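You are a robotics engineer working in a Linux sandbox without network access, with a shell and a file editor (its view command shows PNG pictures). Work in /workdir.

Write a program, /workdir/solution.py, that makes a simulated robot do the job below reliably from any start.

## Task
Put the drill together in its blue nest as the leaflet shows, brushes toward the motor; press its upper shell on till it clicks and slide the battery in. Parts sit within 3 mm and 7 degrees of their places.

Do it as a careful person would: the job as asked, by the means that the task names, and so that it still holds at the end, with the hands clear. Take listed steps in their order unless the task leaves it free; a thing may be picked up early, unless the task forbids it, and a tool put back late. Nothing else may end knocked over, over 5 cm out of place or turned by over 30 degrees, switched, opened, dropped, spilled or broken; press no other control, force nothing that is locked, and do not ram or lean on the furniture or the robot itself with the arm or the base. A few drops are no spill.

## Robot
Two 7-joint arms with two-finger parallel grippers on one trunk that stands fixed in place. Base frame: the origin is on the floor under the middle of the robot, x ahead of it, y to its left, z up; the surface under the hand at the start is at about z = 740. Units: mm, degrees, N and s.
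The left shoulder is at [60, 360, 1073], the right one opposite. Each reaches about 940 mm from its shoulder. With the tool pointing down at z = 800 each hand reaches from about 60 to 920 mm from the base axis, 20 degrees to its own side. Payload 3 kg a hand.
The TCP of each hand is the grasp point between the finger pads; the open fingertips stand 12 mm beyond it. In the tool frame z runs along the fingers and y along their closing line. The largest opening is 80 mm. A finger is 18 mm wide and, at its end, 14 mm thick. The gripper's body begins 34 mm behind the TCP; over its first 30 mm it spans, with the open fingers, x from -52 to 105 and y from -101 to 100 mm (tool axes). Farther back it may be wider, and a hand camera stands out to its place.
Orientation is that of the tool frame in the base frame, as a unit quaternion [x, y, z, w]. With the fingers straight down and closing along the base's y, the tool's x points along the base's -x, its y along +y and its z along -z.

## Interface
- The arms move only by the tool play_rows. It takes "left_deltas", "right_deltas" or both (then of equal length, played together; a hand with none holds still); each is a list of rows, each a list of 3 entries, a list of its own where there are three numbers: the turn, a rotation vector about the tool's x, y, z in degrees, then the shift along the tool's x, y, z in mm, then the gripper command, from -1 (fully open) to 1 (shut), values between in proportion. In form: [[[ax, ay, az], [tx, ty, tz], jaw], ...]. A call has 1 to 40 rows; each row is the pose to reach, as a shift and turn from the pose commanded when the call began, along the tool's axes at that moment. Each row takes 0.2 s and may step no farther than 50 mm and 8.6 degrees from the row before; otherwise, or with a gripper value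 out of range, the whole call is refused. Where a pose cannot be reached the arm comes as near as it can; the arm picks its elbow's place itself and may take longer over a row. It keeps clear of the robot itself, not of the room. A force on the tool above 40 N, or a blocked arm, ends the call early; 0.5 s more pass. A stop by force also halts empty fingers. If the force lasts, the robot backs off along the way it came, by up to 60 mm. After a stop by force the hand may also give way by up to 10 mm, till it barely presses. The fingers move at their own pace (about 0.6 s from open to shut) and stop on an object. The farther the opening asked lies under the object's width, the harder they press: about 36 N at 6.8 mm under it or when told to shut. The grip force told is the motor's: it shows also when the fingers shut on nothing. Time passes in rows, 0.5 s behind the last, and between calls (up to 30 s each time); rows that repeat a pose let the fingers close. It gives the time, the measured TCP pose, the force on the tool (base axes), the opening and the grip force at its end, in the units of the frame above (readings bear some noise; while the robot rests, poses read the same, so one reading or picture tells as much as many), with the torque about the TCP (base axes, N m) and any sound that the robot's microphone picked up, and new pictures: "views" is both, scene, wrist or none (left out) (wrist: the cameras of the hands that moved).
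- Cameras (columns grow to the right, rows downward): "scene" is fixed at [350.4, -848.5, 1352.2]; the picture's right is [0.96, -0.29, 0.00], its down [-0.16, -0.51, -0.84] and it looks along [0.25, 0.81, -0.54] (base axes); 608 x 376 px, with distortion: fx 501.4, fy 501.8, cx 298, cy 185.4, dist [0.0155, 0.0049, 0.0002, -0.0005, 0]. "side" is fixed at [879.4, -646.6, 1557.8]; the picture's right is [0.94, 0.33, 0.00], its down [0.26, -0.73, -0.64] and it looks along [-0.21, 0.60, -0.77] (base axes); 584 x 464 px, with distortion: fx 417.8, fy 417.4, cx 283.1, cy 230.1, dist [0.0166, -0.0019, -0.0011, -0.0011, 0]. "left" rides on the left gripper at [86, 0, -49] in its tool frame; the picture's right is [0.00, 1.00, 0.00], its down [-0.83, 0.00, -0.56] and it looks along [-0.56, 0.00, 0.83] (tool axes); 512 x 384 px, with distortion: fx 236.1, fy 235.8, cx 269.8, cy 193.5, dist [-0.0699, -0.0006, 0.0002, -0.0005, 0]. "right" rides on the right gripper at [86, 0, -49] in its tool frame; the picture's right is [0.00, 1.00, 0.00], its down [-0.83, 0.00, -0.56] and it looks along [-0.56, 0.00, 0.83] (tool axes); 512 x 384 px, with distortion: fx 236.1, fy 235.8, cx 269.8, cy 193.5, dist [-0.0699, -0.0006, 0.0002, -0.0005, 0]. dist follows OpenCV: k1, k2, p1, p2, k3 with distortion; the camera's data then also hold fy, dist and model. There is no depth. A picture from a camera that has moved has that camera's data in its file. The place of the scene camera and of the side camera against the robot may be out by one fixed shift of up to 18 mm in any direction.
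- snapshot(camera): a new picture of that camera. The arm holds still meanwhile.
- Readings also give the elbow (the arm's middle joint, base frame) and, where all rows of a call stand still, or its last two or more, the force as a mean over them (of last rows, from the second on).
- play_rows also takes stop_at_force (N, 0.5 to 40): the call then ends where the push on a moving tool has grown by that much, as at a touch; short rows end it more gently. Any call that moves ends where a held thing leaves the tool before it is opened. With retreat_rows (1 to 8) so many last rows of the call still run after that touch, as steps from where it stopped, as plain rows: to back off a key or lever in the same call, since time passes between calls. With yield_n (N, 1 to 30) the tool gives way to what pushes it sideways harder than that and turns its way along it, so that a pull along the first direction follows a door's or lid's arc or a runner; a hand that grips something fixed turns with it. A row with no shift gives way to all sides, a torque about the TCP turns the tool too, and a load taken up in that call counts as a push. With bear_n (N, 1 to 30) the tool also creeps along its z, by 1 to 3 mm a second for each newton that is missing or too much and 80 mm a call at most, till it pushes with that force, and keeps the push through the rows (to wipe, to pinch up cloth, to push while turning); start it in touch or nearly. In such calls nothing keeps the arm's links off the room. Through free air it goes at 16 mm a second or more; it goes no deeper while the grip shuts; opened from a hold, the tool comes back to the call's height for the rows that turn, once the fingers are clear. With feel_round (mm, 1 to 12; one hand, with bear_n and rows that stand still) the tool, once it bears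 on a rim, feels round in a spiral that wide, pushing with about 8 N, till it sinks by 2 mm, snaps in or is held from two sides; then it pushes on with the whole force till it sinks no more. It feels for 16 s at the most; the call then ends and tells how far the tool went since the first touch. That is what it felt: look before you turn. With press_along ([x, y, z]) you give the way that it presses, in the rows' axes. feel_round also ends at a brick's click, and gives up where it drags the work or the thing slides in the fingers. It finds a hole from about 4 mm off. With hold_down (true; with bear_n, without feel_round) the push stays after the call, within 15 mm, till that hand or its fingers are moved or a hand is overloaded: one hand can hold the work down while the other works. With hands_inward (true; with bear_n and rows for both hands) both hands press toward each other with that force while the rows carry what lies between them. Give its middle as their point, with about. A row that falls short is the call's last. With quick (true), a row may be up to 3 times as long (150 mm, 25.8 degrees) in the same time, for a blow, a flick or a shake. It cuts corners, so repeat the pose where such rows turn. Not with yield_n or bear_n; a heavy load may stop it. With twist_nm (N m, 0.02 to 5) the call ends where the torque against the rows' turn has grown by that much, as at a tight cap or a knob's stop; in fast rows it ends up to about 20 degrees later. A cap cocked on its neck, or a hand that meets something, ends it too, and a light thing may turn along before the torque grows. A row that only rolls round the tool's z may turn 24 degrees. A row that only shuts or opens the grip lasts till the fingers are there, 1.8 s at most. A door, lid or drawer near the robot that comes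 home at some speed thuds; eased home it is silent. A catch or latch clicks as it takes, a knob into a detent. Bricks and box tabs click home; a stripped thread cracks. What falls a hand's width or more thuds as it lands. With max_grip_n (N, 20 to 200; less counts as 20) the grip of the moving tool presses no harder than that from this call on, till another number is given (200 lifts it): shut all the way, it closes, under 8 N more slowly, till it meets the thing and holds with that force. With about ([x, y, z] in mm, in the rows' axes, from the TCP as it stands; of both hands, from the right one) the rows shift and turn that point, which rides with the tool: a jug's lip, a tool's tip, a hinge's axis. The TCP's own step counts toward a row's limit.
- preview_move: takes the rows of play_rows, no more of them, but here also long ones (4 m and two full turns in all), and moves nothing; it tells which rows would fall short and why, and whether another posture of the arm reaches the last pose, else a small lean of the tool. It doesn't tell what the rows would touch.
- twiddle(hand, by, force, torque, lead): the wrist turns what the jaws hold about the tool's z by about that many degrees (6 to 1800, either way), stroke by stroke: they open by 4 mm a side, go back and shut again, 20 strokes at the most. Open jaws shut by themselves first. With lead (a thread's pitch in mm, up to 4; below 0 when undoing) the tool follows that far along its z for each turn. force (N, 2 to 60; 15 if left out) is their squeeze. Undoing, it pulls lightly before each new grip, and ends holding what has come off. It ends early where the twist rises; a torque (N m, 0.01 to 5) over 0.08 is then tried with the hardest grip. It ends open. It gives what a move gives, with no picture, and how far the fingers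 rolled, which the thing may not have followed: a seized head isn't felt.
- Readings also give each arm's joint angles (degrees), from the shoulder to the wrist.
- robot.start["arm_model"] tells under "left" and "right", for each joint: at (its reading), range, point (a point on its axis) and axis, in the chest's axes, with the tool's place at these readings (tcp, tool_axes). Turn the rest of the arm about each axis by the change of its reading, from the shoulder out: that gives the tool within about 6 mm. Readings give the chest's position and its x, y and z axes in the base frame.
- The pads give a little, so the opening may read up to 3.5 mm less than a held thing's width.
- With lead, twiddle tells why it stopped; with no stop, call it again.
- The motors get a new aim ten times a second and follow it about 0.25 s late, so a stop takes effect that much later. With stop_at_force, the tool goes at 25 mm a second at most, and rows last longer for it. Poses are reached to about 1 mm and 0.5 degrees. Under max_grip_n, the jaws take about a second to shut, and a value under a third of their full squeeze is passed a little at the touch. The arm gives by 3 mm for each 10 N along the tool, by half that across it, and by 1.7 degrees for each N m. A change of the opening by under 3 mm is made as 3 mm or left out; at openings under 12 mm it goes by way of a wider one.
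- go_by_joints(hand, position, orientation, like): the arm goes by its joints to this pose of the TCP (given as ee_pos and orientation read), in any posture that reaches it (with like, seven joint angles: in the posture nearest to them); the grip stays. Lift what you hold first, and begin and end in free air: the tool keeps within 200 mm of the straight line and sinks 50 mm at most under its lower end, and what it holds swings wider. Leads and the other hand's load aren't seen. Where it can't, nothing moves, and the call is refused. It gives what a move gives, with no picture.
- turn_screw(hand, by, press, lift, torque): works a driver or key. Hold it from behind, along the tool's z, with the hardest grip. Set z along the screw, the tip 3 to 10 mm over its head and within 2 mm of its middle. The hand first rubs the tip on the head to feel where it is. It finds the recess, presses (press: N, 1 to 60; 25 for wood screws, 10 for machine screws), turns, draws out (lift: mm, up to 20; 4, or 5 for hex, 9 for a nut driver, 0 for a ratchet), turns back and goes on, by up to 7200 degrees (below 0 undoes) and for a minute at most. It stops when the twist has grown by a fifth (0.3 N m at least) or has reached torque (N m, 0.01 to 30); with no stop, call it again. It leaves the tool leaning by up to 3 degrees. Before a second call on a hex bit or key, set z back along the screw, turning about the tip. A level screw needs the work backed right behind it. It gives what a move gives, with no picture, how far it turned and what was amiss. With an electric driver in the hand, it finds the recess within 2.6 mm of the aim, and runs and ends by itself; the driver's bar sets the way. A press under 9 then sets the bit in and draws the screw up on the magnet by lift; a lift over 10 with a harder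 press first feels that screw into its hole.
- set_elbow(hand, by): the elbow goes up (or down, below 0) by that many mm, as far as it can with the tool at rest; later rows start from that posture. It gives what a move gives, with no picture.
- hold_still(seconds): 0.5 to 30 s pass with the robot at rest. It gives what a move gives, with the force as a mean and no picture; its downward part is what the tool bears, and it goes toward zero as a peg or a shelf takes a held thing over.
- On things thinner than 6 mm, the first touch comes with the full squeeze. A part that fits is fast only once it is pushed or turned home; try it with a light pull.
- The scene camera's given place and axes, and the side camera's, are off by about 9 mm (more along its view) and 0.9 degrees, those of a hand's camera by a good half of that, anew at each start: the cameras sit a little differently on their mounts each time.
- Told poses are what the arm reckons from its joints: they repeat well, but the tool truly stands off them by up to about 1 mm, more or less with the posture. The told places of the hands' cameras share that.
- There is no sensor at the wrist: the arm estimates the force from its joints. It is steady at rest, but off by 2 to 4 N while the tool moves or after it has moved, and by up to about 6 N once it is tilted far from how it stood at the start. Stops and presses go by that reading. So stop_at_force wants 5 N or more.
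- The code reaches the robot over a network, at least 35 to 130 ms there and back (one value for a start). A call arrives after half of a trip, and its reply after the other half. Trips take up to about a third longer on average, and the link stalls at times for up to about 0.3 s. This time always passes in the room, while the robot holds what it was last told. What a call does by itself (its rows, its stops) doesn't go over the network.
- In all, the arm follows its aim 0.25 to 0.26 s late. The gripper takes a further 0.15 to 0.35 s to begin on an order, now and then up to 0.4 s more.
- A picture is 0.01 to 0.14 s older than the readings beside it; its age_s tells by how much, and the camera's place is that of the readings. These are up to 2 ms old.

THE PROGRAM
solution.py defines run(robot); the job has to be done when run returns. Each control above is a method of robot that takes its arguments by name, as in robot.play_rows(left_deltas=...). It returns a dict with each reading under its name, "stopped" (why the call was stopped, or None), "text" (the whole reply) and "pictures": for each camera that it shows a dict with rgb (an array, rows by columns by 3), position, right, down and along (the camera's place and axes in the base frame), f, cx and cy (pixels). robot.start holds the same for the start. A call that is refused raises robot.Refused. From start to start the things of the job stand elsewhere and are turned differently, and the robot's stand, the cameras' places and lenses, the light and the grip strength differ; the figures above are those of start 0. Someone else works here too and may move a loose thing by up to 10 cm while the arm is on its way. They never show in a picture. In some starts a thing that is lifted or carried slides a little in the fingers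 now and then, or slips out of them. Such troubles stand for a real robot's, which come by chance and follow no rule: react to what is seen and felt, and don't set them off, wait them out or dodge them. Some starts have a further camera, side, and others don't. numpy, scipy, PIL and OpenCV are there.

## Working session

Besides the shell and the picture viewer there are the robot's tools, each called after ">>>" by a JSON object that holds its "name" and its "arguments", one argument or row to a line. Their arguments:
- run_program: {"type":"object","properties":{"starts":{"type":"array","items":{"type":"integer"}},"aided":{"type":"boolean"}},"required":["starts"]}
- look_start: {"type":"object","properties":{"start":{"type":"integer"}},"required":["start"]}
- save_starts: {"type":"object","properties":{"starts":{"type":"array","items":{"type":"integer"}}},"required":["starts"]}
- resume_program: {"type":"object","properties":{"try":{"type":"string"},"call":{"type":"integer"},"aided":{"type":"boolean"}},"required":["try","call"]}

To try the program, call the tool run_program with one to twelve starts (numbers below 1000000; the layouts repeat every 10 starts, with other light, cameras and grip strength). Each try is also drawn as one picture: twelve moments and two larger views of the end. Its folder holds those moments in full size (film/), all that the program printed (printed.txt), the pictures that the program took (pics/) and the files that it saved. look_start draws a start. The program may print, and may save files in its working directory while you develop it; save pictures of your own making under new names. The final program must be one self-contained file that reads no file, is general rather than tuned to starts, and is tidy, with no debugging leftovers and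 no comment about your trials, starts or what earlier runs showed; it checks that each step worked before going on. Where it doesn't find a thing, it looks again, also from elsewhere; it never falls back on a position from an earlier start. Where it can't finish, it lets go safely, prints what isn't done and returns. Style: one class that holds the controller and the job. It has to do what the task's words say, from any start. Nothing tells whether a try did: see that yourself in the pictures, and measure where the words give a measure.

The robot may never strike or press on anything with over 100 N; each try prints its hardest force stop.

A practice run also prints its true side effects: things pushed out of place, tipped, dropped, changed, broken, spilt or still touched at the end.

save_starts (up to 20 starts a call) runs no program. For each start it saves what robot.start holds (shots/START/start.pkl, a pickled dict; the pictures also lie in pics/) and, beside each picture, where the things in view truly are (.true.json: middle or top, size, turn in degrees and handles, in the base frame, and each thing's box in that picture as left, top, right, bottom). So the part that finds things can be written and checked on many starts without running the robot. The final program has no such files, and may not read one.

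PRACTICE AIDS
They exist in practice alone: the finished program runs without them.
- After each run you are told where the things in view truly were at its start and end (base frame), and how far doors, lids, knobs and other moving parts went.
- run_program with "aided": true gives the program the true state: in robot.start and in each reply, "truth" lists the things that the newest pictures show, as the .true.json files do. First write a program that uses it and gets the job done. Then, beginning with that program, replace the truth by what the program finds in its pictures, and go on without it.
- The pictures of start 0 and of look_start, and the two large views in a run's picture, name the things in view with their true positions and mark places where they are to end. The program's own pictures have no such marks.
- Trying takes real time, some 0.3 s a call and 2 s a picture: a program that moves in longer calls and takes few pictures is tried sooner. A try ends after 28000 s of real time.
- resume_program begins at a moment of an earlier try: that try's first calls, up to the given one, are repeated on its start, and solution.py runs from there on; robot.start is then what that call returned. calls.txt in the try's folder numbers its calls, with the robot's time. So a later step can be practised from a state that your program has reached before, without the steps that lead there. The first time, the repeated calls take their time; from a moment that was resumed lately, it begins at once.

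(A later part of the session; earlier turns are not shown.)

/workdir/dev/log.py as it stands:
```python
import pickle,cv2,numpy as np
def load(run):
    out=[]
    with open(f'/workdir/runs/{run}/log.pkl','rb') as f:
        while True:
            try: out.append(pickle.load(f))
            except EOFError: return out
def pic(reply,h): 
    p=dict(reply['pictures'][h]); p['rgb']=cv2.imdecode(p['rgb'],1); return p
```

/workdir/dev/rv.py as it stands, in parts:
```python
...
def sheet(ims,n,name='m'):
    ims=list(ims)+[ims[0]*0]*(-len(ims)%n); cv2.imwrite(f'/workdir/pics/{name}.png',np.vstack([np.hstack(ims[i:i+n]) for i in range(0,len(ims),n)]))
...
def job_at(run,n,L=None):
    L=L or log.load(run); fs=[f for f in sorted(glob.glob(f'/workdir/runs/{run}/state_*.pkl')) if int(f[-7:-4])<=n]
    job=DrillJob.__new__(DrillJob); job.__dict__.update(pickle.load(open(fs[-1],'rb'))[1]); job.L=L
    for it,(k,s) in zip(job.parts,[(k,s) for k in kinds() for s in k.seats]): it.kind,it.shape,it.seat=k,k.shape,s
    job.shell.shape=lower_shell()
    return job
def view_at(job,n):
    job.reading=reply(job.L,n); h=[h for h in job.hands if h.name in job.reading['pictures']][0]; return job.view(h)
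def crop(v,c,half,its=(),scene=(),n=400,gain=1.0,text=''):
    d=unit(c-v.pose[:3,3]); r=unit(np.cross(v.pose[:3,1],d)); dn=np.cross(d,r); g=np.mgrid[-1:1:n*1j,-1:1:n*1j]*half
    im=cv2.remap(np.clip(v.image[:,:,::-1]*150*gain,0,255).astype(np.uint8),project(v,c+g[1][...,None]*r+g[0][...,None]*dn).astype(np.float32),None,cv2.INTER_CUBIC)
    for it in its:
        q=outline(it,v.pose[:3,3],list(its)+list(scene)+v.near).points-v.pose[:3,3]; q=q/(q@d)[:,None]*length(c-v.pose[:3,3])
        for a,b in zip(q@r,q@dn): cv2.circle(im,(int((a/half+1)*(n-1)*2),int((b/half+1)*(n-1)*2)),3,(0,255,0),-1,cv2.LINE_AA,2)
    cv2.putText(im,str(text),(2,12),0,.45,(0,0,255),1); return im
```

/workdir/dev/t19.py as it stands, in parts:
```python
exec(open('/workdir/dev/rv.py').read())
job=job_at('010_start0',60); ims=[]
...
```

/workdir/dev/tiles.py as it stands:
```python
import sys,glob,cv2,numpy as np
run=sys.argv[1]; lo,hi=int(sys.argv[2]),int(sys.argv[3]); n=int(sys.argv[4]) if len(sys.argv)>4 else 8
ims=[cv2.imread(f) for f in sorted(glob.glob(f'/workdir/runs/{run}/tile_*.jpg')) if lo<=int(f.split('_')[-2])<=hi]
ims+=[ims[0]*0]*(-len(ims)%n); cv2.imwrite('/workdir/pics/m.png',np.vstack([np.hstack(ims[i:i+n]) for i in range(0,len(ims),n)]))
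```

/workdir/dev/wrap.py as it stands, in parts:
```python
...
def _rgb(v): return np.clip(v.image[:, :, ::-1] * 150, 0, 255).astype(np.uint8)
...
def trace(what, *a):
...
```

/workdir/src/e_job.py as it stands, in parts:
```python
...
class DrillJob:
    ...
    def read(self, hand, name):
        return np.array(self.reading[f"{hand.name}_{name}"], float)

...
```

>>> {"name": "run_program", "arguments": {
  "starts": [0,2]
}}

```text
start 0: the program ran to its end; ended at 735 s after 297 calls; force stops 0; side effects: none; picture: runs/013_start0/film.png
truly, at the start (base frame, mm): gear unit with chuck middle [822.0, 246.0, 760.0], turned -173.0 degrees; drill motor middle [768.0, 60.0, 758.0], turned -46.0 degrees; brass brush holder middle [658.0, 156.0, 752.0], turned 26.0 degrees; brass brush holder middle [881.0, 162.0, 752.0], turned 150.0 degrees; dust filter middle [786.0, -42.0, 753.0], turned 67.0 degrees; red speed slide middle [469.0, 2.0, 751.0], turned -161.0 degrees; white work light middle [567.0, 199.0, 751.0], turned 72.0 degrees; yellow reversing lever middle [499.0, 133.0, 751.0], turned 116.0 degrees; belt clip middle [710.0, 128.0, 751.0], turned -167.0 degrees; trigger switch middle [501.0, 246.0, 756.0], turned 122.0 degrees; blue capacitor middle [615.0, 105.0, 755.0], turned -46.0 degrees; green control board middle [781.0, -105.0, 756.0], turned 65.0 degrees; grey terminal block middle [629.0, -236.0, 755.0], turned 25.0 degrees; drill battery middle [404.0, -141.0, 764.0], turned -146.0 degrees; upper drill shell middle [702.0, -358.0, 752.0], turned -6.0 degrees; lower drill shell middle [637.0, -84.0, 758.0], turned -90.0 degrees
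truly, at the end (base frame, mm): gear unit with chuck middle [700.0, -8.0, 770.0], turned -90.0 degrees; drill motor middle [699.0, -105.0, 770.0], turned -89.0 degrees; brass brush holder middle [685.0, -124.0, 770.0], turned -90.0 degrees; brass brush holder middle [881.0, 162.0, 752.0], turned 150.0 degrees; dust filter middle [444.0, 67.0, 743.0], turned 66.0 degrees; red speed slide middle [727.0, -43.0, 770.0], turned -91.0 degrees; white work light middle [672.0, -32.0, 770.0], turned 90.0 degrees; yellow reversing lever middle [658.0, -67.0, 769.0], turned 10.0 degrees; belt clip middle [580.0, -134.0, 770.0], turned -169.0 degrees; trigger switch middle [501.0, 246.0, 756.0], turned 122.0 degrees; blue capacitor middle [619.0, -102.0, 769.0], turned 179.0 degrees; green control board middle [604.0, -105.0, 770.0], turned -80.0 degrees; grey terminal block middle [591.0, -106.0, 769.0], turned 100.0 degrees; drill battery middle [517.0, -115.0, 770.0], turned -81.0 degrees; upper drill shell middle [637.0, -83.0, 782.0], turned -91.0 degrees; bronze stop ring middle [556.0, -535.0, 744.0], turned -90.0 degrees
cpu 152 real 383 robot 735 calls 297

start 2: the program ran to its end; ended at 837 s after 336 calls; force stops 0; side effects: none; picture: runs/013_start2/film.png
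truly, at the start (base frame, mm): gear unit with chuck middle [565.0, 190.0, 760.0], turned 149.0 degrees; drill motor middle [480.0, -23.0, 758.0], turned 16.0 degrees; brass brush holder middle [638.0, 279.0, 752.0], turned -54.0 degrees; brass brush holder middle [718.0, 105.0, 752.0], turned 50.0 degrees; dust filter middle [777.0, 169.0, 753.0], turned 44.0 degrees; red speed slide middle [805.0, -93.0, 751.0], turned -48.0 degrees; white work light middle [780.0, -1.0, 751.0], turned -107.0 degrees; yellow reversing lever middle [681.0, 211.0, 751.0], turned -156.0 degrees; belt clip middle [556.0, 100.0, 751.0], turned -138.0 degrees; trigger switch middle [446.0, 121.0, 756.0], turned 61.0 degrees; blue capacitor middle [765.0, 219.0, 755.0], turned 126.0 degrees; green control board middle [491.0, -86.0, 756.0], turned 148.0 degrees; grey terminal block middle [705.0, -197.0, 755.0], turned 171.0 degrees; drill battery middle [474.0, -305.0, 764.0], turned 10.0 degrees; upper drill shell middle [683.0, -328.0, 752.0], turned 8.0 degrees; lower drill shell middle [637.0, -84.0, 758.0], turned -90.0 degrees
truly, at the end (base frame, mm): gear unit with chuck middle [700.0, -7.0, 770.0], turned -90.0 degrees; drill motor middle [700.0, -104.0, 770.0], turned -90.0 degrees; brass brush holder middle [686.0, -124.0, 770.0], turned -91.0 degrees; dust filter middle [700.0, -145.0, 770.0], turned 90.0 degrees; red speed slide middle [728.0, -42.0, 770.0], turned -90.0 degrees; white work light middle [673.0, -32.0, 770.0], turned 90.0 degrees; yellow reversing lever middle [658.0, -66.0, 769.0], turned 10.0 degrees; belt clip middle [581.0, -134.0, 770.0], turned -170.0 degrees; trigger switch middle [640.0, -85.0, 770.0], turned -80.0 degrees; blue capacitor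 middle [619.0, -101.0, 769.0], turned -109.0 degrees; green control board middle [604.0, -104.0, 770.0], turned -80.0 degrees; grey terminal block middle [592.0, -106.0, 769.0], turned 100.0 degrees; drill battery middle [549.0, -113.0, 770.0], turned -81.0 degrees; upper drill shell middle [638.0, -83.0, 782.0], turned -91.0 degrees; bronze stop ring middle [556.0, -535.0, 744.0], turned -90.0 degrees; grey grip sleeve middle [666.0, -530.0, 765.0], turned -90.0 degrees
cpu 173 real 429 robot 837 calls 336
```

```bash
cd /workdir && grep -v '   \. ' runs/013_start0/trace.txt | grep -v 'found\|recognise\|fit shell\|fit before\|in hand free' | cut -c1-170 | sed 's/support/s/; s/spread \[[^]]*\]//'
```

```text
#11 calib right shift (-0.7-0.9j) [-1.0 -1.2 -1.4 -0.2 -0.1 -0.4] nest [698.3 -83.5 740.0] -89.92 cpu 14
#22 calib left shift (-6.3+5.5j) [-1.1 -4.0 -4.8 0.3 -0.7 -0.2] nest [699.2 -83.9 740.0] -89.92 cpu 20
#22 PLAN brush holder right cost 9 at [659 155 765 -64 0 0] w 12 25 25 to False cpu 85 t 82
#29 note in hand 0.98 [0.02 0.23 0.02 -0.11 -0.05 0.11] [11.20]
#30 note in hand 0.76 [-0.02 0.06 0.08 -0.09 0.04 0.07] [11.20]
#31 note over [0.13 -0.10 17.31 0.11 0.34 0.10]
#32 note down brush holder [0.18 0.30 0.31 0.11 0.23 0.10]
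#36   fit seated s 0.75  delta [-0.02 0.88 0.83 0.26 0.39 0.04]
#36 PLAN none brush holder
#36 PLAN dust filter right cost 6 at [785 -43 772 156 12 -0] w 7 20 20 to [440 60 740] cpu 91 t 150
#42 note in hand 0.25 [-0.09 0.78 0.44 0.17 0.00 -0.38] [5.90]
#46 PLAN dust filter right cost 3 at [440 60 766 66 0 0] w 30 43 43 to False cpu 93 t 172
TROUBLE the dust filter is not where it was
#49 PLAN dust filter right cost 3 at [440 60 766 66 0 0] w 30 43 43 to False cpu 95 t 182
TROUBLE the dust filter is not where it was
#52 PLAN dust filter right cost 3 at [440 60 766 66 0 0] w 30 43 43 to False cpu 97 t 193
TROUBLE the dust filter is not where it was
#55 PLAN dust filter right cost 3 at [440 60 766 66 0 0] w 30 43 43 to False cpu 98 t 204
TROUBLE the dust filter is not where it was
#58 PLAN dust filter right cost 3 at [440 60 766 66 0 0] w 30 43 43 to False cpu 100 t 214
TROUBLE the dust filter is not where it was
#59 PLAN reversing lever right cost 3 at [499 132 764 206 0 -0] w 9 22 22 to False cpu 101 t 219
TROUBLE the fingers did not close on the reversing lever
#63 PLAN reversing lever right cost 3 at [498 132 764 206 -0 0] w 9 22 22 to False cpu 102 t 231
TROUBLE the reversing lever is not where it was
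#66 note relaxed right [12.20 -5.10 2.90 132.60 0.60 52.40 14.50] None
#68 PLAN reversing lever right cost 5 at [426 201 764 207 0 0] w 9 22 22 to False cpu 104 t 248
#76 note in hand 0.47 [0.01 0.32 0.76 0.02 -0.02 0.07] [8.10]
#77 note in hand 0.43 [0.01 -0.29 1.28 -0.02 -0.03 0.00] [8.10]
#84 note over [-0.52 0.69 12.44 -0.24 0.10 -0.40]
#85 note down reversing lever [0.46 0.52 0.14 -0.24 0.10 -0.40]
#89   fit seated s 0.50  delta [-0.38 -0.69 -0.33 -8.62 -0.38 0.40]
#89 PLAN work light right cost 0 at [567 198 764 72 0 0] w 11 24 24 to False cpu 106 t 286
#97 note in hand 0.43 [0.00 0.02 0.03 -0.01 -0.00 -0.07] [9.90]
#98 note in hand 0.59 [0.01 0.01 -0.27 -0.06 -0.01 -0.06] [9.90]
#105 note over [0.51 0.42 11.88 0.00 0.32 -0.30]
#106 note down work light [0.21 0.23 0.88 0.00 0.32 -0.30]
#110   fit seated s 0.76  delta [0.59 0.55 0.62 0.39 1.36 0.76]
#110 PLAN speed slide right cost 0 at [469 2 765 17 -0 -0] w 11 24 24 to False cpu 109 t 318
#116 note in hand 0.79 [-0.04 0.27 0.22 -0.07 0.10 0.04] [9.90]
#117 note in hand 0.76 [0.04 0.16 -0.03 -0.01 -0.09 0.06] [9.90]
#124 note over [0.89 -0.35 12.72 0.08 0.08 -0.14]
#125 note down speed slide [0.59 0.05 0.72 0.08 0.08 -0.14]
#129   fit seated s 0.60  delta [1.21 -0.20 0.70 -0.23 -1.68 0.73]
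#129 PLAN belt clip left cost 1 at [700 126 764 -168 -0 0] w 12 25 25 to False cpu 113 t 350
#137 note in hand 0.58 [-0.01 0.24 -0.16 -0.24 0.05 -0.62] [11.20]
#138 note in hand 0.29 [0.02 0.01 0.13 0.09 -0.05 -0.04] [11.20]
#140 note over [0.23 0.02 15.80 -0.02 -0.23 -0.16]
#141 note down belt clip [-0.24 0.81 1.20 -0.02 -0.23 -0.16]
#145   fit seated s 0.51  delta [0.50 0.48 1.84 -1.01 -1.64 0.21]
#145 PLAN motor left cost 10 at [761 67 767 -47 -0 -0] w 36 49 49 to False cpu 116 t 387
#152 note in hand 0.46 [0.16 0.40 -0.32 0.03 -0.34 -0.46] [35.60]
#153 note in hand 0.46 [0.26 0.16 -0.42 -0.04 -0.56 -0.11] [35.60]
#160 note over [0.61 -0.91 16.76 -0.41 -0.08 0.13]
#161 note down motor [0.35 -0.78 -0.24 -0.32 -0.16 0.13]
#165   fit seated s 0.47  delta [-0.08 0.68 1.83 -0.04 -1.35 -0.11]
#165 PLAN gear unit left cost 14 at [831 247 763 -173 -0 -0] w 40 53 53 to False cpu 120 t 420
#172 note in hand 0.33 [-0.17 0.18 0.01 -0.02 0.42 0.01] [40.90]
#173 note in hand 0.3 [0.01 0.04 -0.21 0.01 -0.03 0.28] [40.90]
#175 note over [0.11 -0.19 24.94 -0.24 -0.08 -0.08]
#176 note down gear unit [0.41 0.17 0.14 -0.08 -0.08 -0.08]
#180   fit seated s 0.41  delta [-0.19 -0.67 0.36 -0.58 -0.10 -0.04]
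#180 PLAN terminal block right cost 0 at [629 -236 770 25 -0 -0] w 9 22 22 to False cpu 124 t 454
#187 note in hand 0.63 [-0.15 0.11 0.07 -0.02 0.31 -0.06] [8.10]
#188 note in hand 0.67 [-0.09 0.06 0.03 -0.05 0.18 0.15] [8.10]
#195 note over [-0.30 -0.38 18.14 -0.01 -0.16 0.12]
#196 note down terminal block [0.26 -0.07 0.74 -0.01 -0.16 0.21]
#200   fit seated s 0.70  delta [0.02 -0.01 0.74 0.07 0.38 0.14]
#200 PLAN control board right cost 3 at [777 -104 770 -26 0 0] w 26 39 39 to False cpu 128 t 491
#206 note in hand 0.78 [0.10 0.19 -0.37 0.01 -0.19 -0.03] [25.40]
#207 note in hand 0.71 [-0.10 0.06 -0.08 -0.00 0.19 -0.09] [25.40]
#214 note over [0.68 0.10 18.64 -0.01 -0.11 0.01]
#215 note down control board [0.54 0.22 0.44 -0.00 -0.00 0.01]
#219   fit seated s 0.62  delta [0.68 0.17 1.06 -0.03 0.11 0.03]
#219 PLAN capacitor right cost 2 at [614 106 769 -35 -0 0] w 13 26 26 to False cpu 133 t 531
#221 note relaxed right [12.50 -5.10 2.60 132.50 0.50 52.50 14.90] None
#228 note in hand 0.6 [0.01 0.19 -0.22 0.06 -0.02 0.01] [12.10]
#229 note in hand 0.64 [0.03 0.19 -0.21 -0.17 -0.06 -0.02] [12.10]
#236 note over [-0.09 0.44 17.79 -0.02 -0.23 0.33]
#237 note down capacitor [-0.04 0.07 -0.01 -0.13 -0.22 0.33]
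#241   fit seated s 0.73  delta [0.04 0.07 0.15 0.27 -0.02 1.96]
#241 PLAN trigger switch right cost 15 at [496 257 778 31 -0 -0] w 26 39 39 to False cpu 137 t 580
TROUBLE the right arm stopped short: None
#242 PLAN trigger switch right cost 15 at [496 257 778 31 -0 -0] w 26 39 39 to False cpu 137 t 586
TROUBLE the right arm stopped short: None
#243 PLAN trigger switch right cost 15 at [496 257 778 31 -0 -0] w 26 39 39 to False cpu 138 t 587
TROUBLE the right arm stopped short: None
#244 PLAN trigger switch right cost 15 at [496 257 778 31 -0 -0] w 26 39 39 to False cpu 138 t 588
TROUBLE the right arm stopped short: None
#245 PLAN trigger switch right cost 15 at [496 257 778 31 -0 -0] w 26 39 39 to False cpu 139 t 590
TROUBLE the right arm stopped short: None
#246 PLAN trigger switch right cost 15 at [496 257 778 31 -0 -0] w 26 39 39 to False cpu 139 t 591
TROUBLE the right arm stopped short: None
#247 PLAN upper shell right cost 2 at [717 -381 755 -86 0 -0] w 50 63 63 to False cpu 139 t 592
#256 note in hand 0.31 [0.13 0.30 -0.27 0.09 -1.22 0.58] [49.30]
#257 note in hand 0.3 [0.15 0.11 -0.36 -0.05 -1.01 0.36] [49.30]
#261 note over [-0.16 -0.24 14.61 0.46 0.04 0.27]
#262 note down upper shell [-0.27 0.61 4.27 0.92 -0.03 0.15]
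#263 note felt [0.42 -1.21 2.27 0.48 -0.19 -1.80] time: 655.8 left_ee_pos: [500.0, 385.3, 1020.3] left_orientation: [0.001, 1.0, -0.002, -0.003] left_ft_force: [0.0, 0.7,
#264 note pressed upper shell [0.45 -0.71 1.44 0.59 -0.18 -1.68]
#268   fit seated s 0.24  delta [-0.45 -0.41 0.44 0.49 -0.96 -0.74]
#268 PLAN battery left cost 1 at [395 -128 772 -56 0 -0] w 50 63 63 to False cpu 146 t 665
#270 note relaxed right [13.00 -5.20 2.10 132.70 0.30 52.20 14.60] None
#273 note relaxed left [0.90 -5.20 14.10 132.50 1.30 52.50 14.10] None
#282 note in hand 0.41 [0.00 0.37 0.02 -0.07 -0.00 -0.07] [49.90]
#283 note in hand 0.42 [0.16 0.13 -0.11 -0.05 -0.29 -0.04] [49.90]
#290 note over [0.50 0.16 27.77 0.09 -0.35 -0.12]
#291 note down battery [0.54 0.45 -0.43 0.09 -0.35 -0.12]
#292 note slid battery [0.36 -28.58 -0.32 -0.24 -0.10 0.34]
#296   fit seated s 0.05  delta [0.21 -2.52 0.94 -0.57 -0.47 -0.20]
```

View /workdir/runs/013_start2/film.png

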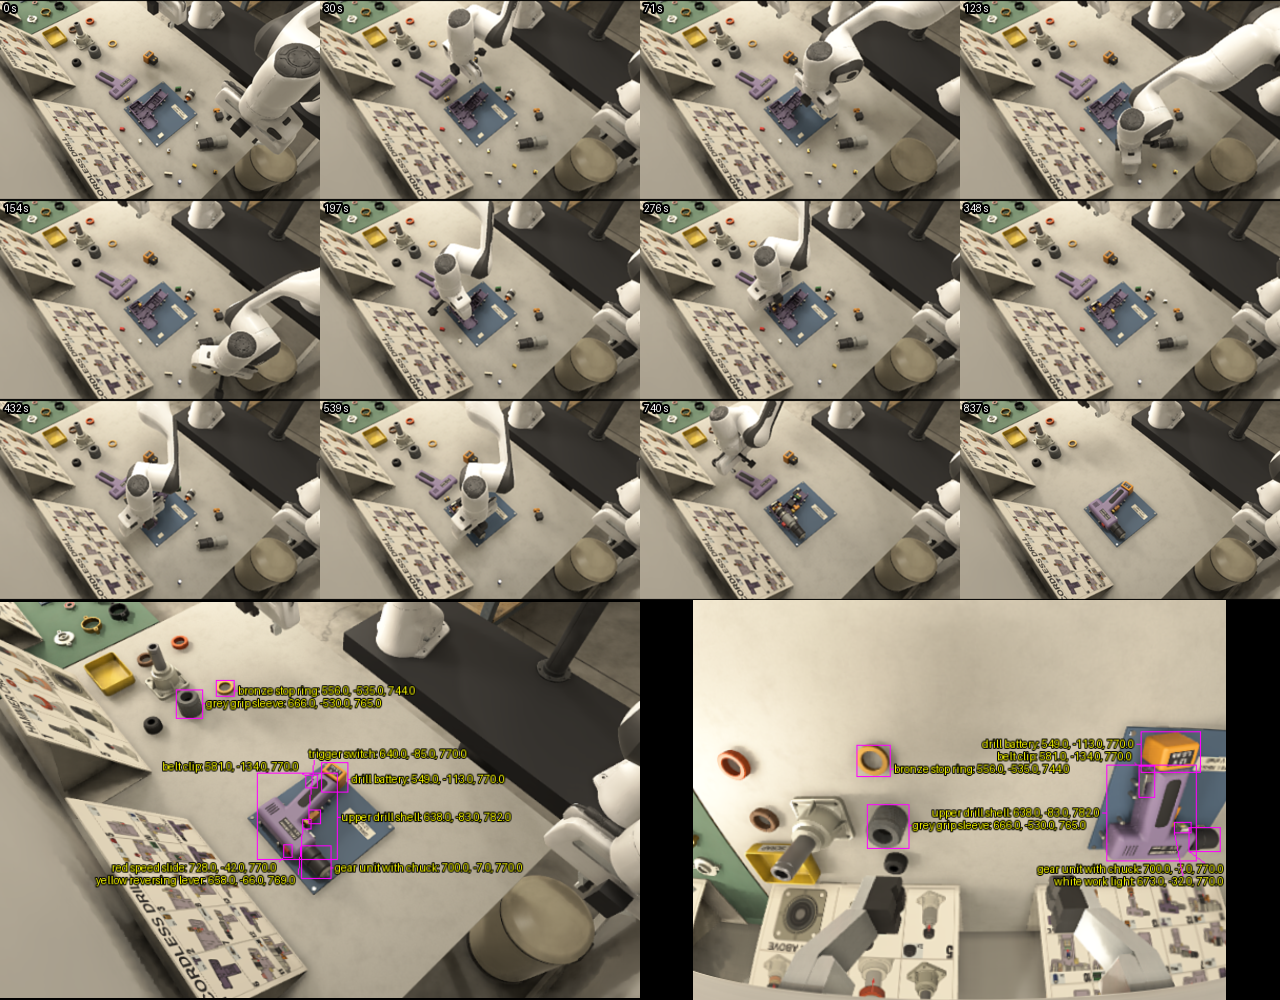

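```bash
cd /workdir && cat > dev/tr.sh <<'E'
#!/bin/bash
# short trace of a run: only plans that are unusual, troubles and seat results
grep -v '   \. ' runs/$1/trace.txt | grep -v 'found\|recognise\|fit shell\|fit before\|in hand\|note over\|calib\|relaxed' | cut -c1-${2:-130} | sed 's/support/s/; s/spread \[[^]]*\]//; s/time: .*//; s/cpu .*//'
E
chmod +x dev/tr.sh; dev/tr.sh 013_start2 | grep -v 'fit seated'; echo; grep -n 'heard' runs/013_start*/trace.txt | cut -c1-250; grep '^#24[0-3] \|^#29[0-3] \|^#26[1-5] ' runs/013_start0/trace.txt | grep '  \. ' | cut -c1-220
python3 - <<'E'
import sys; sys.path.insert(0,'dev'); import log
L=log.load('013_start0')
for n in (241,242,263): print(n,[e for e in L if e[0]==n][0][3]['text'][:1500].replace('\n',' | '))
E
```

```text
#22 PLAN brush holder left cost 10 at [719 105 766 -41 -0 0] w 12 25 25 to False 
#37 note down brush holder [-0.44 0.58 0.32 0.11 -0.11 0.06]
#41 PLAN brush holder left cost 12 at [638 279 766 -144 0 0] w 12 25 25 to [439 39 740] 
#51 PLAN brush holder right cost 2 at [439 39 766 36 0 0] w 12 25 25 to False 
#63 note down brush holder [0.16 0.07 0.06 0.00 0.23 0.05]
#67 PLAN dust filter left cost 0 at [778 170 766 45 -0 -0] w 30 43 43 to [420 40 740] 
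#79 PLAN dust filter right cost 3 at [420 40 766 45 0 0] w 30 43 43 to False 
#95 note down dust filter [-0.39 -0.33 -0.28 -0.00 -0.16 -0.01]
#99 PLAN reversing lever left cost 11 at [681 212 764 -157 0 0] w 15.6 28.6 28.6 to False 
#109 note down reversing lever [0.40 -0.12 0.51 0.00 0.00 -0.05]
#113 PLAN work light left cost 7 at [781 -1 765 -198 12 0] w 15 28 28 to [439 39 740] 
#124 PLAN work light right cost 4 at [440 40 764 -48 0 0] w 11 24 24 to False 
#138 note down work light [0.69 -0.53 0.26 0.00 0.00 0.19]
#142 PLAN speed slide right cost 9 at [806 -93 763 42 0 -0] w 17 30 30 to [439 39 740] 
#152 PLAN speed slide right cost 0 at [440 40 764 132 0 0] w 11 24 24 to False 
#167 note down speed slide [0.06 0.42 0.44 0.32 0.16 -0.11]
#171 PLAN belt clip right cost 0 at [549 94 764 42 0 -0] w 12 25 25 to False 
#182 note down belt clip [-0.45 -0.10 0.57 0.02 0.23 0.28]
#186 PLAN motor right cost 4 at [471 -26 767 197 -0 -0] w 36 49 49 to False 
#201 note down motor [0.02 0.12 0.18 0.24 -0.24 -0.02]
#205 PLAN gear unit right cost 0 at [573 186 763 -31 0 -0] w 40 53 53 to False 
#215 note down gear unit [0.21 -0.02 0.95 0.24 0.08 0.15]
#219 PLAN terminal block right cost 0 at [705 -198 768 172 0 -0] w 9 22 22 to False 
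#232 note down terminal block [-0.07 0.44 -0.08 0.07 -0.09 0.01]
#236 PLAN control board right cost 3 at [490 -89 769 57 -0 -0] w 26 39 39 to False 
#252 note down control board [-0.26 0.41 -0.54 0.24 0.09 -0.19]
#258 PLAN capacitor left cost 6 at [765 218 769 63 -0 -0] w 13 26 26 to False 
#270 note down capacitor [-0.08 0.04 -0.82 0.21 -0.25 0.18]
#274 PLAN trigger switch right cost 6 at [453 133 777 151 0 0] w 26 39 39 to False 
TROUBLE the trigger switch is not where it was
#280 PLAN trigger switch right cost 6 at [395 178 778 139 0 -0] w 26 39 39 to False 
#290 note down trigger switch [0.47 -0.22 -0.08 0.01 0.11 -0.40]
#294 PLAN upper shell right cost 0 at [705 -348 755 -72 0 -0] w 50 63 63 to False 
#311 note down upper shell [0.44 0.09 1.52 0.09 0.24 -0.52]
#312 note pressed upper shell [0.47 0.42 0.47 0.32 0.26 -0.40]
#316 PLAN battery right cost 0 at [477 -321 772 100 0 -0] w 50 63 63 to False 
#330 note down battery [0.32 -0.42 0.33 -0.10 0.12 -0.39]
#331 note slid battery [0.00 3.14 -0.14 -0.33 0.14 -0.28]

runs/013_start0/trace.txt:472:#264   . r [613.4 -100.7 786.1] miss [0.5 0.3 -10.0 -0.0 0.1 -0.1] F [-8.9 -6.6 29.9] gap 49.3 35.7 {'stop_at_force': 28}  heard: snap
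runs/013_start0/trace.txt:475:#266   . r [613.1 -100.6 786.0] miss [-0.3 -0.1 0.1 0.0 0.0 -0.1] F [-1.9 2.0 -0.9] gap 63.4 0.1   heard: pop
runs/013_start2/trace.txt:540:#312   . r [615.9 -102.4 784.2] miss [-0.1 0.5 -11.5 0.2 0.4 0.4] F [-8.7 -9.1 30.4] gap 49.2 44.9 {'stop_at_force': 28}  heard: snap
#240   . r [619.5 -102.1 807.9] miss [-0.6 0.1 0.5 -0.2 -0.0 -0.3] F [-1.6 0.3 -0.6] gap 25.9 0.0  
#241   . r [560.7 -113.4 831.4] miss [-0.5 0.9 0.6 -0.2 -0.0 -0.3] F [-0.8 0.0 1.3] gap 25.9 0.1  
#242   . r [531.3 242.4 830.6] miss [16.7 -30.4 1.4 0.1 0.4 -14.1] F [-1.7 -0.7 -0.4] gap 39.1 0.1  
#243   . r [531.2 242.1 831.7] miss [16.9 -30.6 0.3 0.1 0.4 -14.3] F [-1.8 0.4 -2.9] gap 39.1 0.1  
#261   . r [614.5 -103.0 799.4] miss [-0.0 0.2 -1.1 -0.0 0.5 -0.3] F [-1.6 1.4 -1.1] gap 49.3 36.2  
#262   . r [615.2 -102.7 788.4] miss [0.7 0.0 -6.2 -0.2 0.9 -0.2] F [-2.1 -2.1 2.6] gap 49.3 35.6 {'stop_at_force': 9} stopped in row 14 (right hand): the force on the tool changed by as much as was asked; the commanded 
#263   . r [612.9 -100.5 787.1] miss [-1.9 -2.6 1.3 -0.1 -0.5 1.9] F [0.2 -0.6 4.8] gap 49.3 35.7 {'bear_n': 12, 'feel_round': 3} 
#264   . r [613.4 -100.7 786.1] miss [0.5 0.3 -10.0 -0.0 0.1 -0.1] F [-8.9 -6.6 29.9] gap 49.3 35.7 {'stop_at_force': 28}  heard: snap
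#265   . r [613.4 -100.7 786.1] miss [-0.0 -0.0 -0.0 0.0 0.0 -0.1] F [0.5 -0.3 7.2] gap 49.3 35.7  
#290   . l [496.3 -118.4 807.5] miss [-0.8 -1.9 -1.7 0.4 -0.1 0.1] F [0.9 -0.6 -2.7] gap 49.9 36.1  
#291   . l [496.6 -118.4 779.3] miss [-1.1 -1.9 -1.3 0.4 -0.1 0.1] F [1.2 0.4 -2.3] gap 49.9 35.5 {'stop_at_force': 9} 
#292   . l [502.7 -117.6 778.9] miss [34.7 -2.0 -0.9 0.1 0.2 -0.3] F [-2.7 0.5 -2.8] gap 49.9 36.2 {'stop_at_force': 28} stopped in row 15 (left hand): the force on the tool changed by as much as was asked; the commanded
#293   . l [502.8 -117.8 779.0] miss [-0.1 -0.2 -0.1 -0.0 0.1 -0.1] F [-2.9 0.1 -2.7] gap 49.9 36.2  
241 time: 579.6 | left_ee_pos: [500.0, 385.0, 1020.3] | left_orientation: [0.001, 1.0, -0.002, -0.003] | left_ft_force: [1.1, -0.8, -1.4] | left_mean force: [1.06, -0.85, -1.3] | left_torque: [0.16, -0.08, -0.16] | left_finger_gap: 52.9 | left_grasp_force: 0.0 | left_joint angles: [49.4, -23.0, -51.2, 141.7, -21.5, 55.6, 13.2] | left_elbow: [59.0, 459.1, 1384.1] | right_ee_pos: [560.7, -113.4, 831.4] | right_orientation: [0.996, 0.091, 0.0, 0.002] | right_ft_force: [-0.8, 0.0, 1.3] | right_mean force: [-0.96, 0.04, 0.72] | right_torque: [0.0, -0.19, -0.03] | right_finger_gap: 25.9 | right_grasp_force: 0.1 | right_joint angles: [-19.2, 34.1, 44.4, 122.9, -39.7, 38.3, -137.5] | right_elbow: [293.2, -380.1, 1300.9] | right joints allow a turn about the tool's z of: [320.0, -80.0] | chest position: [-0.1, 0.1, 1073.0] | chest axes: [[1.0, 0.0, 0.0], [0.0, 1.0, 0.0], [0.0, 0.0, 1.0]]
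242 time: 585.7 | left_ee_pos: [500.0, 385.2, 1020.3] | left_orientation: [0.001, 1.0, -0.002, -0.003] | left_ft_force: [1.2, -0.4, -0.7] | left_torque: [0.0, -0.05, -0.11] | left_finger_gap: 52.9 | left_grasp_force: 0.0 | left_joint angles: [49.4, -23.0, -51.2, 141.7, -21.4, 55.5, 13.1] | left_elbow: [59.0, 459.1, 1384.1] | right_ee_pos: [531.3, 242.4, 830.6] | right_orientation: [-0.382, 0.924, -0.002, -0.003] | right_ft_force: [-1.7, -0.7, -0.4] | right_torque: [0.11, -0.26, -0.02] | right_finger_gap: 39.1 | right_grasp_force: 0.1 | right_joint angles: [41.8, 58.4, 16.1, 65.0, -16.1, 59.0, 14.0] | right_elbow: [277.0, -136.0, 1170.9] | right hand out of reach, approached as far as the arm can: row 22 (row 22: the arm would meet the other arm; short by 17.0 mm and 7.0 degrees) | right joints allow a turn about the tool's z of: [10.0, -230.0] | chest position: [-0.0, -0.0, 1073.0] | chest axes: [[1.0, 0.0001, 0.0], [-0.0001, 1.0, 0.0001], [0.0, -0.0001, 1.0]]
263 time: 655.8 | left_ee_pos: [500.0, 385.3, 1020.3] | left_orientation: [0.001, 1.0, -0.002, -0.003] | left_ft_force: [0.0, 0.7, -0.9] | left_mean force: [0.08, 0.43, -1.02] | left_torque: [0.13, -0.23, -0.03] | left_finger_gap: 52.9 | left_grasp_force: 0.0 | left_joint angles: [50.4, -23.5, -52.1, 141.7, -22.1, 55.8, 13.7] | left_elbow: [59.9, 463.1, 1382.9] | right_ee_pos: [612.9, -100.5, 787.1] | right_orientation: [0.997, 0.072, 0.004, 0.002] | right_ft_force: [0.2, -0.6, 4.8] | right_mean force: [-1.74, 0.05, 5.77] | right_torque: [-0.15, -0.47, 0.06] | right_finger_gap: 49.3 | right_grasp_force: 35.7 | right_joint angles: [-14.5, 46.6, 40.7, 109.8, -46.8, 41.1, -133.7] | right_elbow: [337.0, -376.0, 1244.1] | right joints allow a turn about the tool's z of: [320.0, -80.0] | the right tool went since the first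 touch: [-2.0, 2.1, -0.3] | chest position: [-0.1, 0.1, 1073.0] | chest axes: [[1.0, 0.0, 0.0001], [0.0, 1.0, 0.0], [-0.0001, 0.0, 1.0]]
```

```bash
cd /workdir && python3 dev/tiles.py 013_start0 36 76 7; grep '^#\(3[7-9]\|4[0-9]\|59\|6[0-9]\) ' runs/013_start0/trace.txt | cut -c1-170
```

```text
#37   . r [729.5 -19.0 832.1] miss [-0.1 0.5 -0.1 -0.1 -0.0 -0.0] F [0.9 0.5 -1.8] gap 20.2 0.1  
#37   recognise dust filter [0.52, -0.16]
#38   . r [784.8 -42.8 791.4] miss [0.0 0.3 -0.4 -0.2 -0.2 0.3] F [-2.5 0.4 -1.8] gap 20.2 0.0  
#39   . r [784.9 -43.1 772.3] miss [0.2 0.5 -0.1 -0.1 -0.0 -0.1] F [-1.6 0.1 0.1] gap 20.2 0.0 {'stop_at_force': 7} 
#39   recognise dust filter [0.45, -0.1]
#39   fit before grip support 0.52 spread [0.06 0.10 0.16 0.10 0.10 0.25] delta [-0.19 -0.79 0.13 0.03 0.04 0.43]
#40   . r [784.9 -43.1 772.6] miss [0.2 0.5 -0.4 0.0 0.0 -0.1] F [-1.1 0.3 0.5] gap 5.9 36.1  
#41   . r [784.7 -42.4 787.2] miss [-0.3 -0.1 -0.1 -0.1 -0.0 -0.1] F [-1.0 0.4 -2.6] gap 5.9 36.0  
#42   . r [440.4 59.4 832.2] miss [0.5 0.4 -0.1 -0.1 -0.0 0.1] F [-0.4 -0.6 -1.4] gap 5.9 35.8  
#42   fit in hand free support 0.25 spread [0.72 1.55 1.31 3.84 1.72 1.73] delta [0.26 0.44 0.24 -1.18 -0.21 0.34]
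#42 note in hand 0.25 [-0.09 0.78 0.44 0.17 0.00 -0.38] [5.90]
#43   . r [440.8 60.7 779.6] miss [0.3 -0.5 0.1 -0.1 -0.0 0.2] F [-0.6 0.3 0.0] gap 5.9 35.9  
#44   . r [440.7 60.4 773.1] miss [0.7 -0.2 -1.9 -0.2 0.0 0.1] F [1.9 1.2 -0.4] gap 5.9 36.1 {'stop_at_force': 7} stopped in row 6 (right hand): the force on the tool cha
#45   . r [440.7 60.4 773.1] miss [0.0 0.0 -0.0 0.1 -0.0 0.1] F [1.7 1.3 -0.6] gap 20.0 0.0  
#46   . r [440.5 59.6 802.7] miss [0.1 0.8 0.4 0.1 -0.0 0.1] F [-2.0 1.0 -2.4] gap 20.0 0.0  
#46 PLAN dust filter right cost 3 at [440 60 766 66 0 0] w 30 43 43 to False cpu 93 t 172
#47   . r [463.2 115.4 831.9] miss [-0.1 0.9 0.1 0.1 -0.1 -0.2] F [0.3 0.3 0.0] gap 42.8 0.0  
#47   recognise dust filter [-0.01, 0.13]
#48   . r [419.3 9.3 910.0] miss [0.7 -0.7 0.0 -0.2 -0.2 -0.1] F [-0.5 3.2 -1.9] gap 79.9 0.0  
#49   . r [479.2 109.5 909.6] miss [0.8 -0.5 0.4 -0.2 -0.1 -0.1] F [-0.9 1.2 -1.4] gap 79.9 0.0  
#49 found dust filter ('[442 67 753]', 12, 0.1)
#49 PLAN dust filter right cost 3 at [440 60 766 66 0 0] w 30 43 43 to False cpu 95 t 182
#59   . r [463.0 114.6 831.6] miss [0.8 0.8 0.4 -0.2 -0.3 -0.2] F [-1.3 1.4 -0.2] gap 42.8 0.1  
#59   recognise dust filter [0.03, 0.11]
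#59 PLAN reversing lever right cost 3 at [499 132 764 206 0 -0] w 9 22 22 to False cpu 101 t 219
#60   . r [444.5 106.0 831.6] miss [-0.7 0.1 0.4 -0.1 0.2 -0.2] F [-0.9 -0.4 -1.0] gap 22.0 0.1  
#60   recognise reversing lever [0.69, 0.28, 0.53, 0.22]
#61   . r [497.8 132.5 786.4] miss [-0.2 -0.1 -0.4 -0.0 0.1 -0.2] F [-1.7 1.3 -1.2] gap 22.0 0.0  
#62   . r [497.4 132.1 764.2] miss [-0.8 0.0 -0.2 -0.0 0.1 -0.2] F [-0.2 1.3 1.5] gap 22.0 0.0 {'stop_at_force': 7} 
#62   recognise reversing lever [0.22, 0.05, 0.15, 0.02]
#62   fit before grip support 0.19 spread [0.08 0.12 0.57 0.10 0.10 0.62] delta [0.73 -0.03 0.52 0.02 -0.12 0.16]
#63   . r [497.4 132.1 764.2] miss [-0.8 0.0 -0.2 -0.0 0.1 -0.2] F [-0.1 1.4 1.6] gap 0.0 27.9  
#63 PLAN reversing lever right cost 3 at [498 132 764 206 -0 0] w 9 22 22 to False cpu 102 t 231
#64   . r [444.5 105.2 832.0] miss [-0.1 0.7 0.0 -0.0 0.1 -0.2] F [-0.1 1.7 0.2] gap 22.0 0.1  
#64   recognise reversing lever [-0.2, -0.2, -0.2, -0.2]
#65   . r [539.8 -231.2 1019.3] miss [0.2 -1.2 0.7 -0.3 0.0 0.0] F [-0.5 0.2 -1.5] gap 79.9 0.1  
#66 note relaxed right [12.20 -5.10 2.90 132.60 0.60 52.40 14.50] None
#67   . r [478.0 82.6 907.5] miss [0.1 0.1 2.5 0.5 0.1 0.0] F [-1.7 -1.1 -1.1] gap 79.9 0.2  
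#68   . r [538.7 182.1 906.7] miss [-0.6 -0.4 3.3 0.5 0.1 0.0] F [-3.1 -0.5 -0.5] gap 79.9 0.0  
#68 found reversing lever ('[426 201 751]', 117, 0.33)
#68 PLAN reversing lever right cost 5 at [426 201 764 207 0 0] w 9 22 22 to False cpu 104 t 248
#69   . r [372.7 172.7 829.4] miss [-0.1 1.1 2.6 -0.4 -0.2 0.1] F [-1.2 1.7 1.7] gap 21.6 0.0  
#69   recognise reversing lever [0.67, 0.3, 0.49, 0.33]
```

View /workdir/pics/m.png

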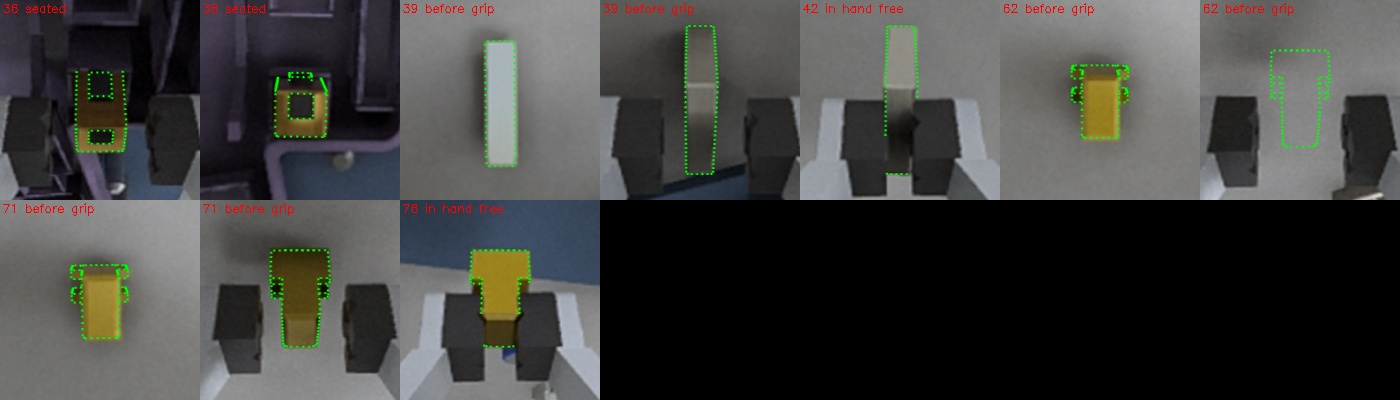

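```bash
cd /workdir && cat > /tmp/a.py <<'E'
exec(open('dev/rv.py').read())
job=job_at('013_start0',40); f=job.parts[2]
ims=[]
for n in (42,45,47,48,49):
    v=view_at(job,n); ims.append(crop(v,np.array([442,63,752. if n!=42 else 812]),40,n=280,text=n))
sheet(ims,5)
for n in (44,45,46): r=[e for e in job.L if e[0]==n][0]; print(n,r[3]['text'][-700:].replace('\n',' | ')[:700]); 
E
export OMP_NUM_THREADS=1 OPENBLAS_NUM_THREADS=1; python3 /tmp/a.py | grep -o 'heard[^|]*\|stopped[^|]*'; python3 - <<'E'
import sys; sys.path.insert(0,'/workdir/dev'); import log
L=log.load('013_start0')
for n in (44,): r=[e for e in L if e[0]==n][0][3]; print(r['stopped'], [k for k in r])
for n in (292,264): r=[e for e in L if e[0]==n][0][3]; print(r['stopped'], r.get('heard'), r['left_torque'])
E
```

```text
stopped in row 6 (right hand): the force on the tool changed by as much as was asked; the commanded pose now lies on the row's line, as
stopped in row 6 (right hand): the force on the tool changed by as much as was asked; the commanded pose now lies on the row's line, as far along as the tool got ['stopped', 'text', 'time', 'left_ee_pos', 'left_orientation', 'left_ft_force', 'left_torque', 'left_finger_gap', 'left_grasp_force', 'left_joint angles', 'left_elbow', 'right_ee_pos', 'right_orientation', 'right_ft_force', 'right_torque', 'right_finger_gap', 'right_grasp_force', 'right_joint angles', 'right_elbow', "right joints allow a turn about the tool's z of", 'chest position', 'chest axes', 'stopped in row 6 (right hand)', 'pictures']
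stopped in row 15 (left hand): the force on the tool changed by as much as was asked; the commanded pose now lies on the row's line, as far along as the tool got None [0.29, -0.26, 0.0]
None snap [0.15, -0.22, -0.04]
```

View /workdir/pics/m.png

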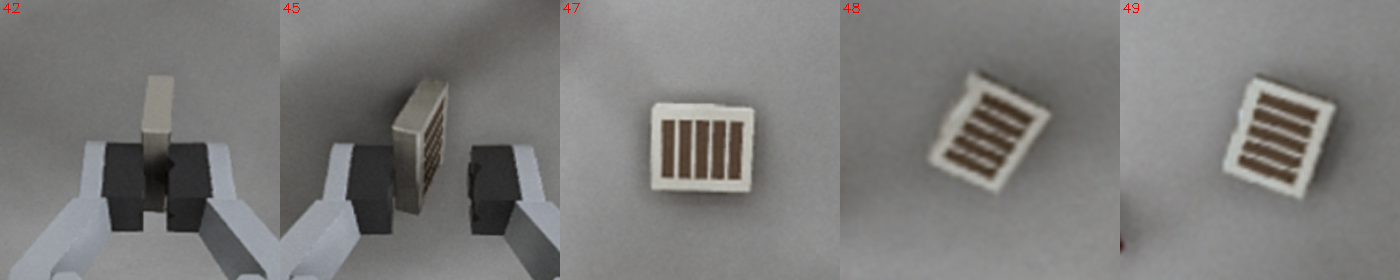

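```bash
cd /workdir && grep -h 'heard' runs/01[01]_start0/trace.txt runs/01[01]_start0/printed.txt 2>/dev/null| cut -c1-200; grep 'fit shell' runs/013_start0/trace.txt | tail -8 | cut -c1-150;  cat > /tmp/a.py <<'E'
exec(open('dev/rv.py').read())
job=job_at('013_start0',270)
ims=[]
for e in job.L:
    if e[0]>=256 and e[3]['pictures']:
        v=view_at(job,e[0]); ims.append(cv2.putText(cv2.resize(_rgb(v),None,fx=.8,fy=.8),str(e[0]),(5,20),0,.7,(0,0,255),2))
print(len(ims)); sheet(ims[:12],3)
E
python3 /tmp/a.py
```

```text
#193   . r [615.1 -101.4 784.9] miss [-0.1 -0.2 -8.3 -0.0 0.3 -0.0] F [-14.3 -3.1 19.3] gap 49.3 36.1 {'stop_at_force': 25}  heard: snap
#228   fit shell support 0.82 spread [0.09 0.06 0.19 0.12 0.14 0.05] delta [0.13 0.05 -0.19 0.01 0.02 -0.01]
#229   fit shell support 0.74 spread [0.03 0.03 0.06 0.05 0.07 0.02] delta [-0.10 -0.03 0.11 -0.12 0.07 0.03]
#249   fit shell support 0.69 spread [0.04 0.03 0.06 0.05 0.07 0.02] delta [-0.13 -0.19 0.01 -0.07 0.03 -0.05]
#256   fit shell support 0.00 spread [1.00 1.00 0.70 0.15 0.15 0.40] delta [0.00 0.00 0.00 0.00 0.00 0.00]
#257   fit shell support 0.00 spread [1.00 1.00 0.70 0.15 0.15 0.40] delta [0.00 0.00 0.00 0.00 0.00 0.00]
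#275   fit shell support 0.59 spread [0.05 0.03 0.05 0.04 0.07 0.03] delta [0.58 0.42 0.28 0.08 -0.22 -1.54]
#282   fit shell support 0.30 spread [0.59 0.45 0.30 0.14 0.13 0.25] delta [-0.76 -0.72 0.53 0.04 -0.03 -0.18]
#283   fit shell support 0.41 spread [0.17 0.32 0.17 0.11 0.12 0.10] delta [0.21 -0.46 0.35 -0.04 -0.07 0.05]
12
```

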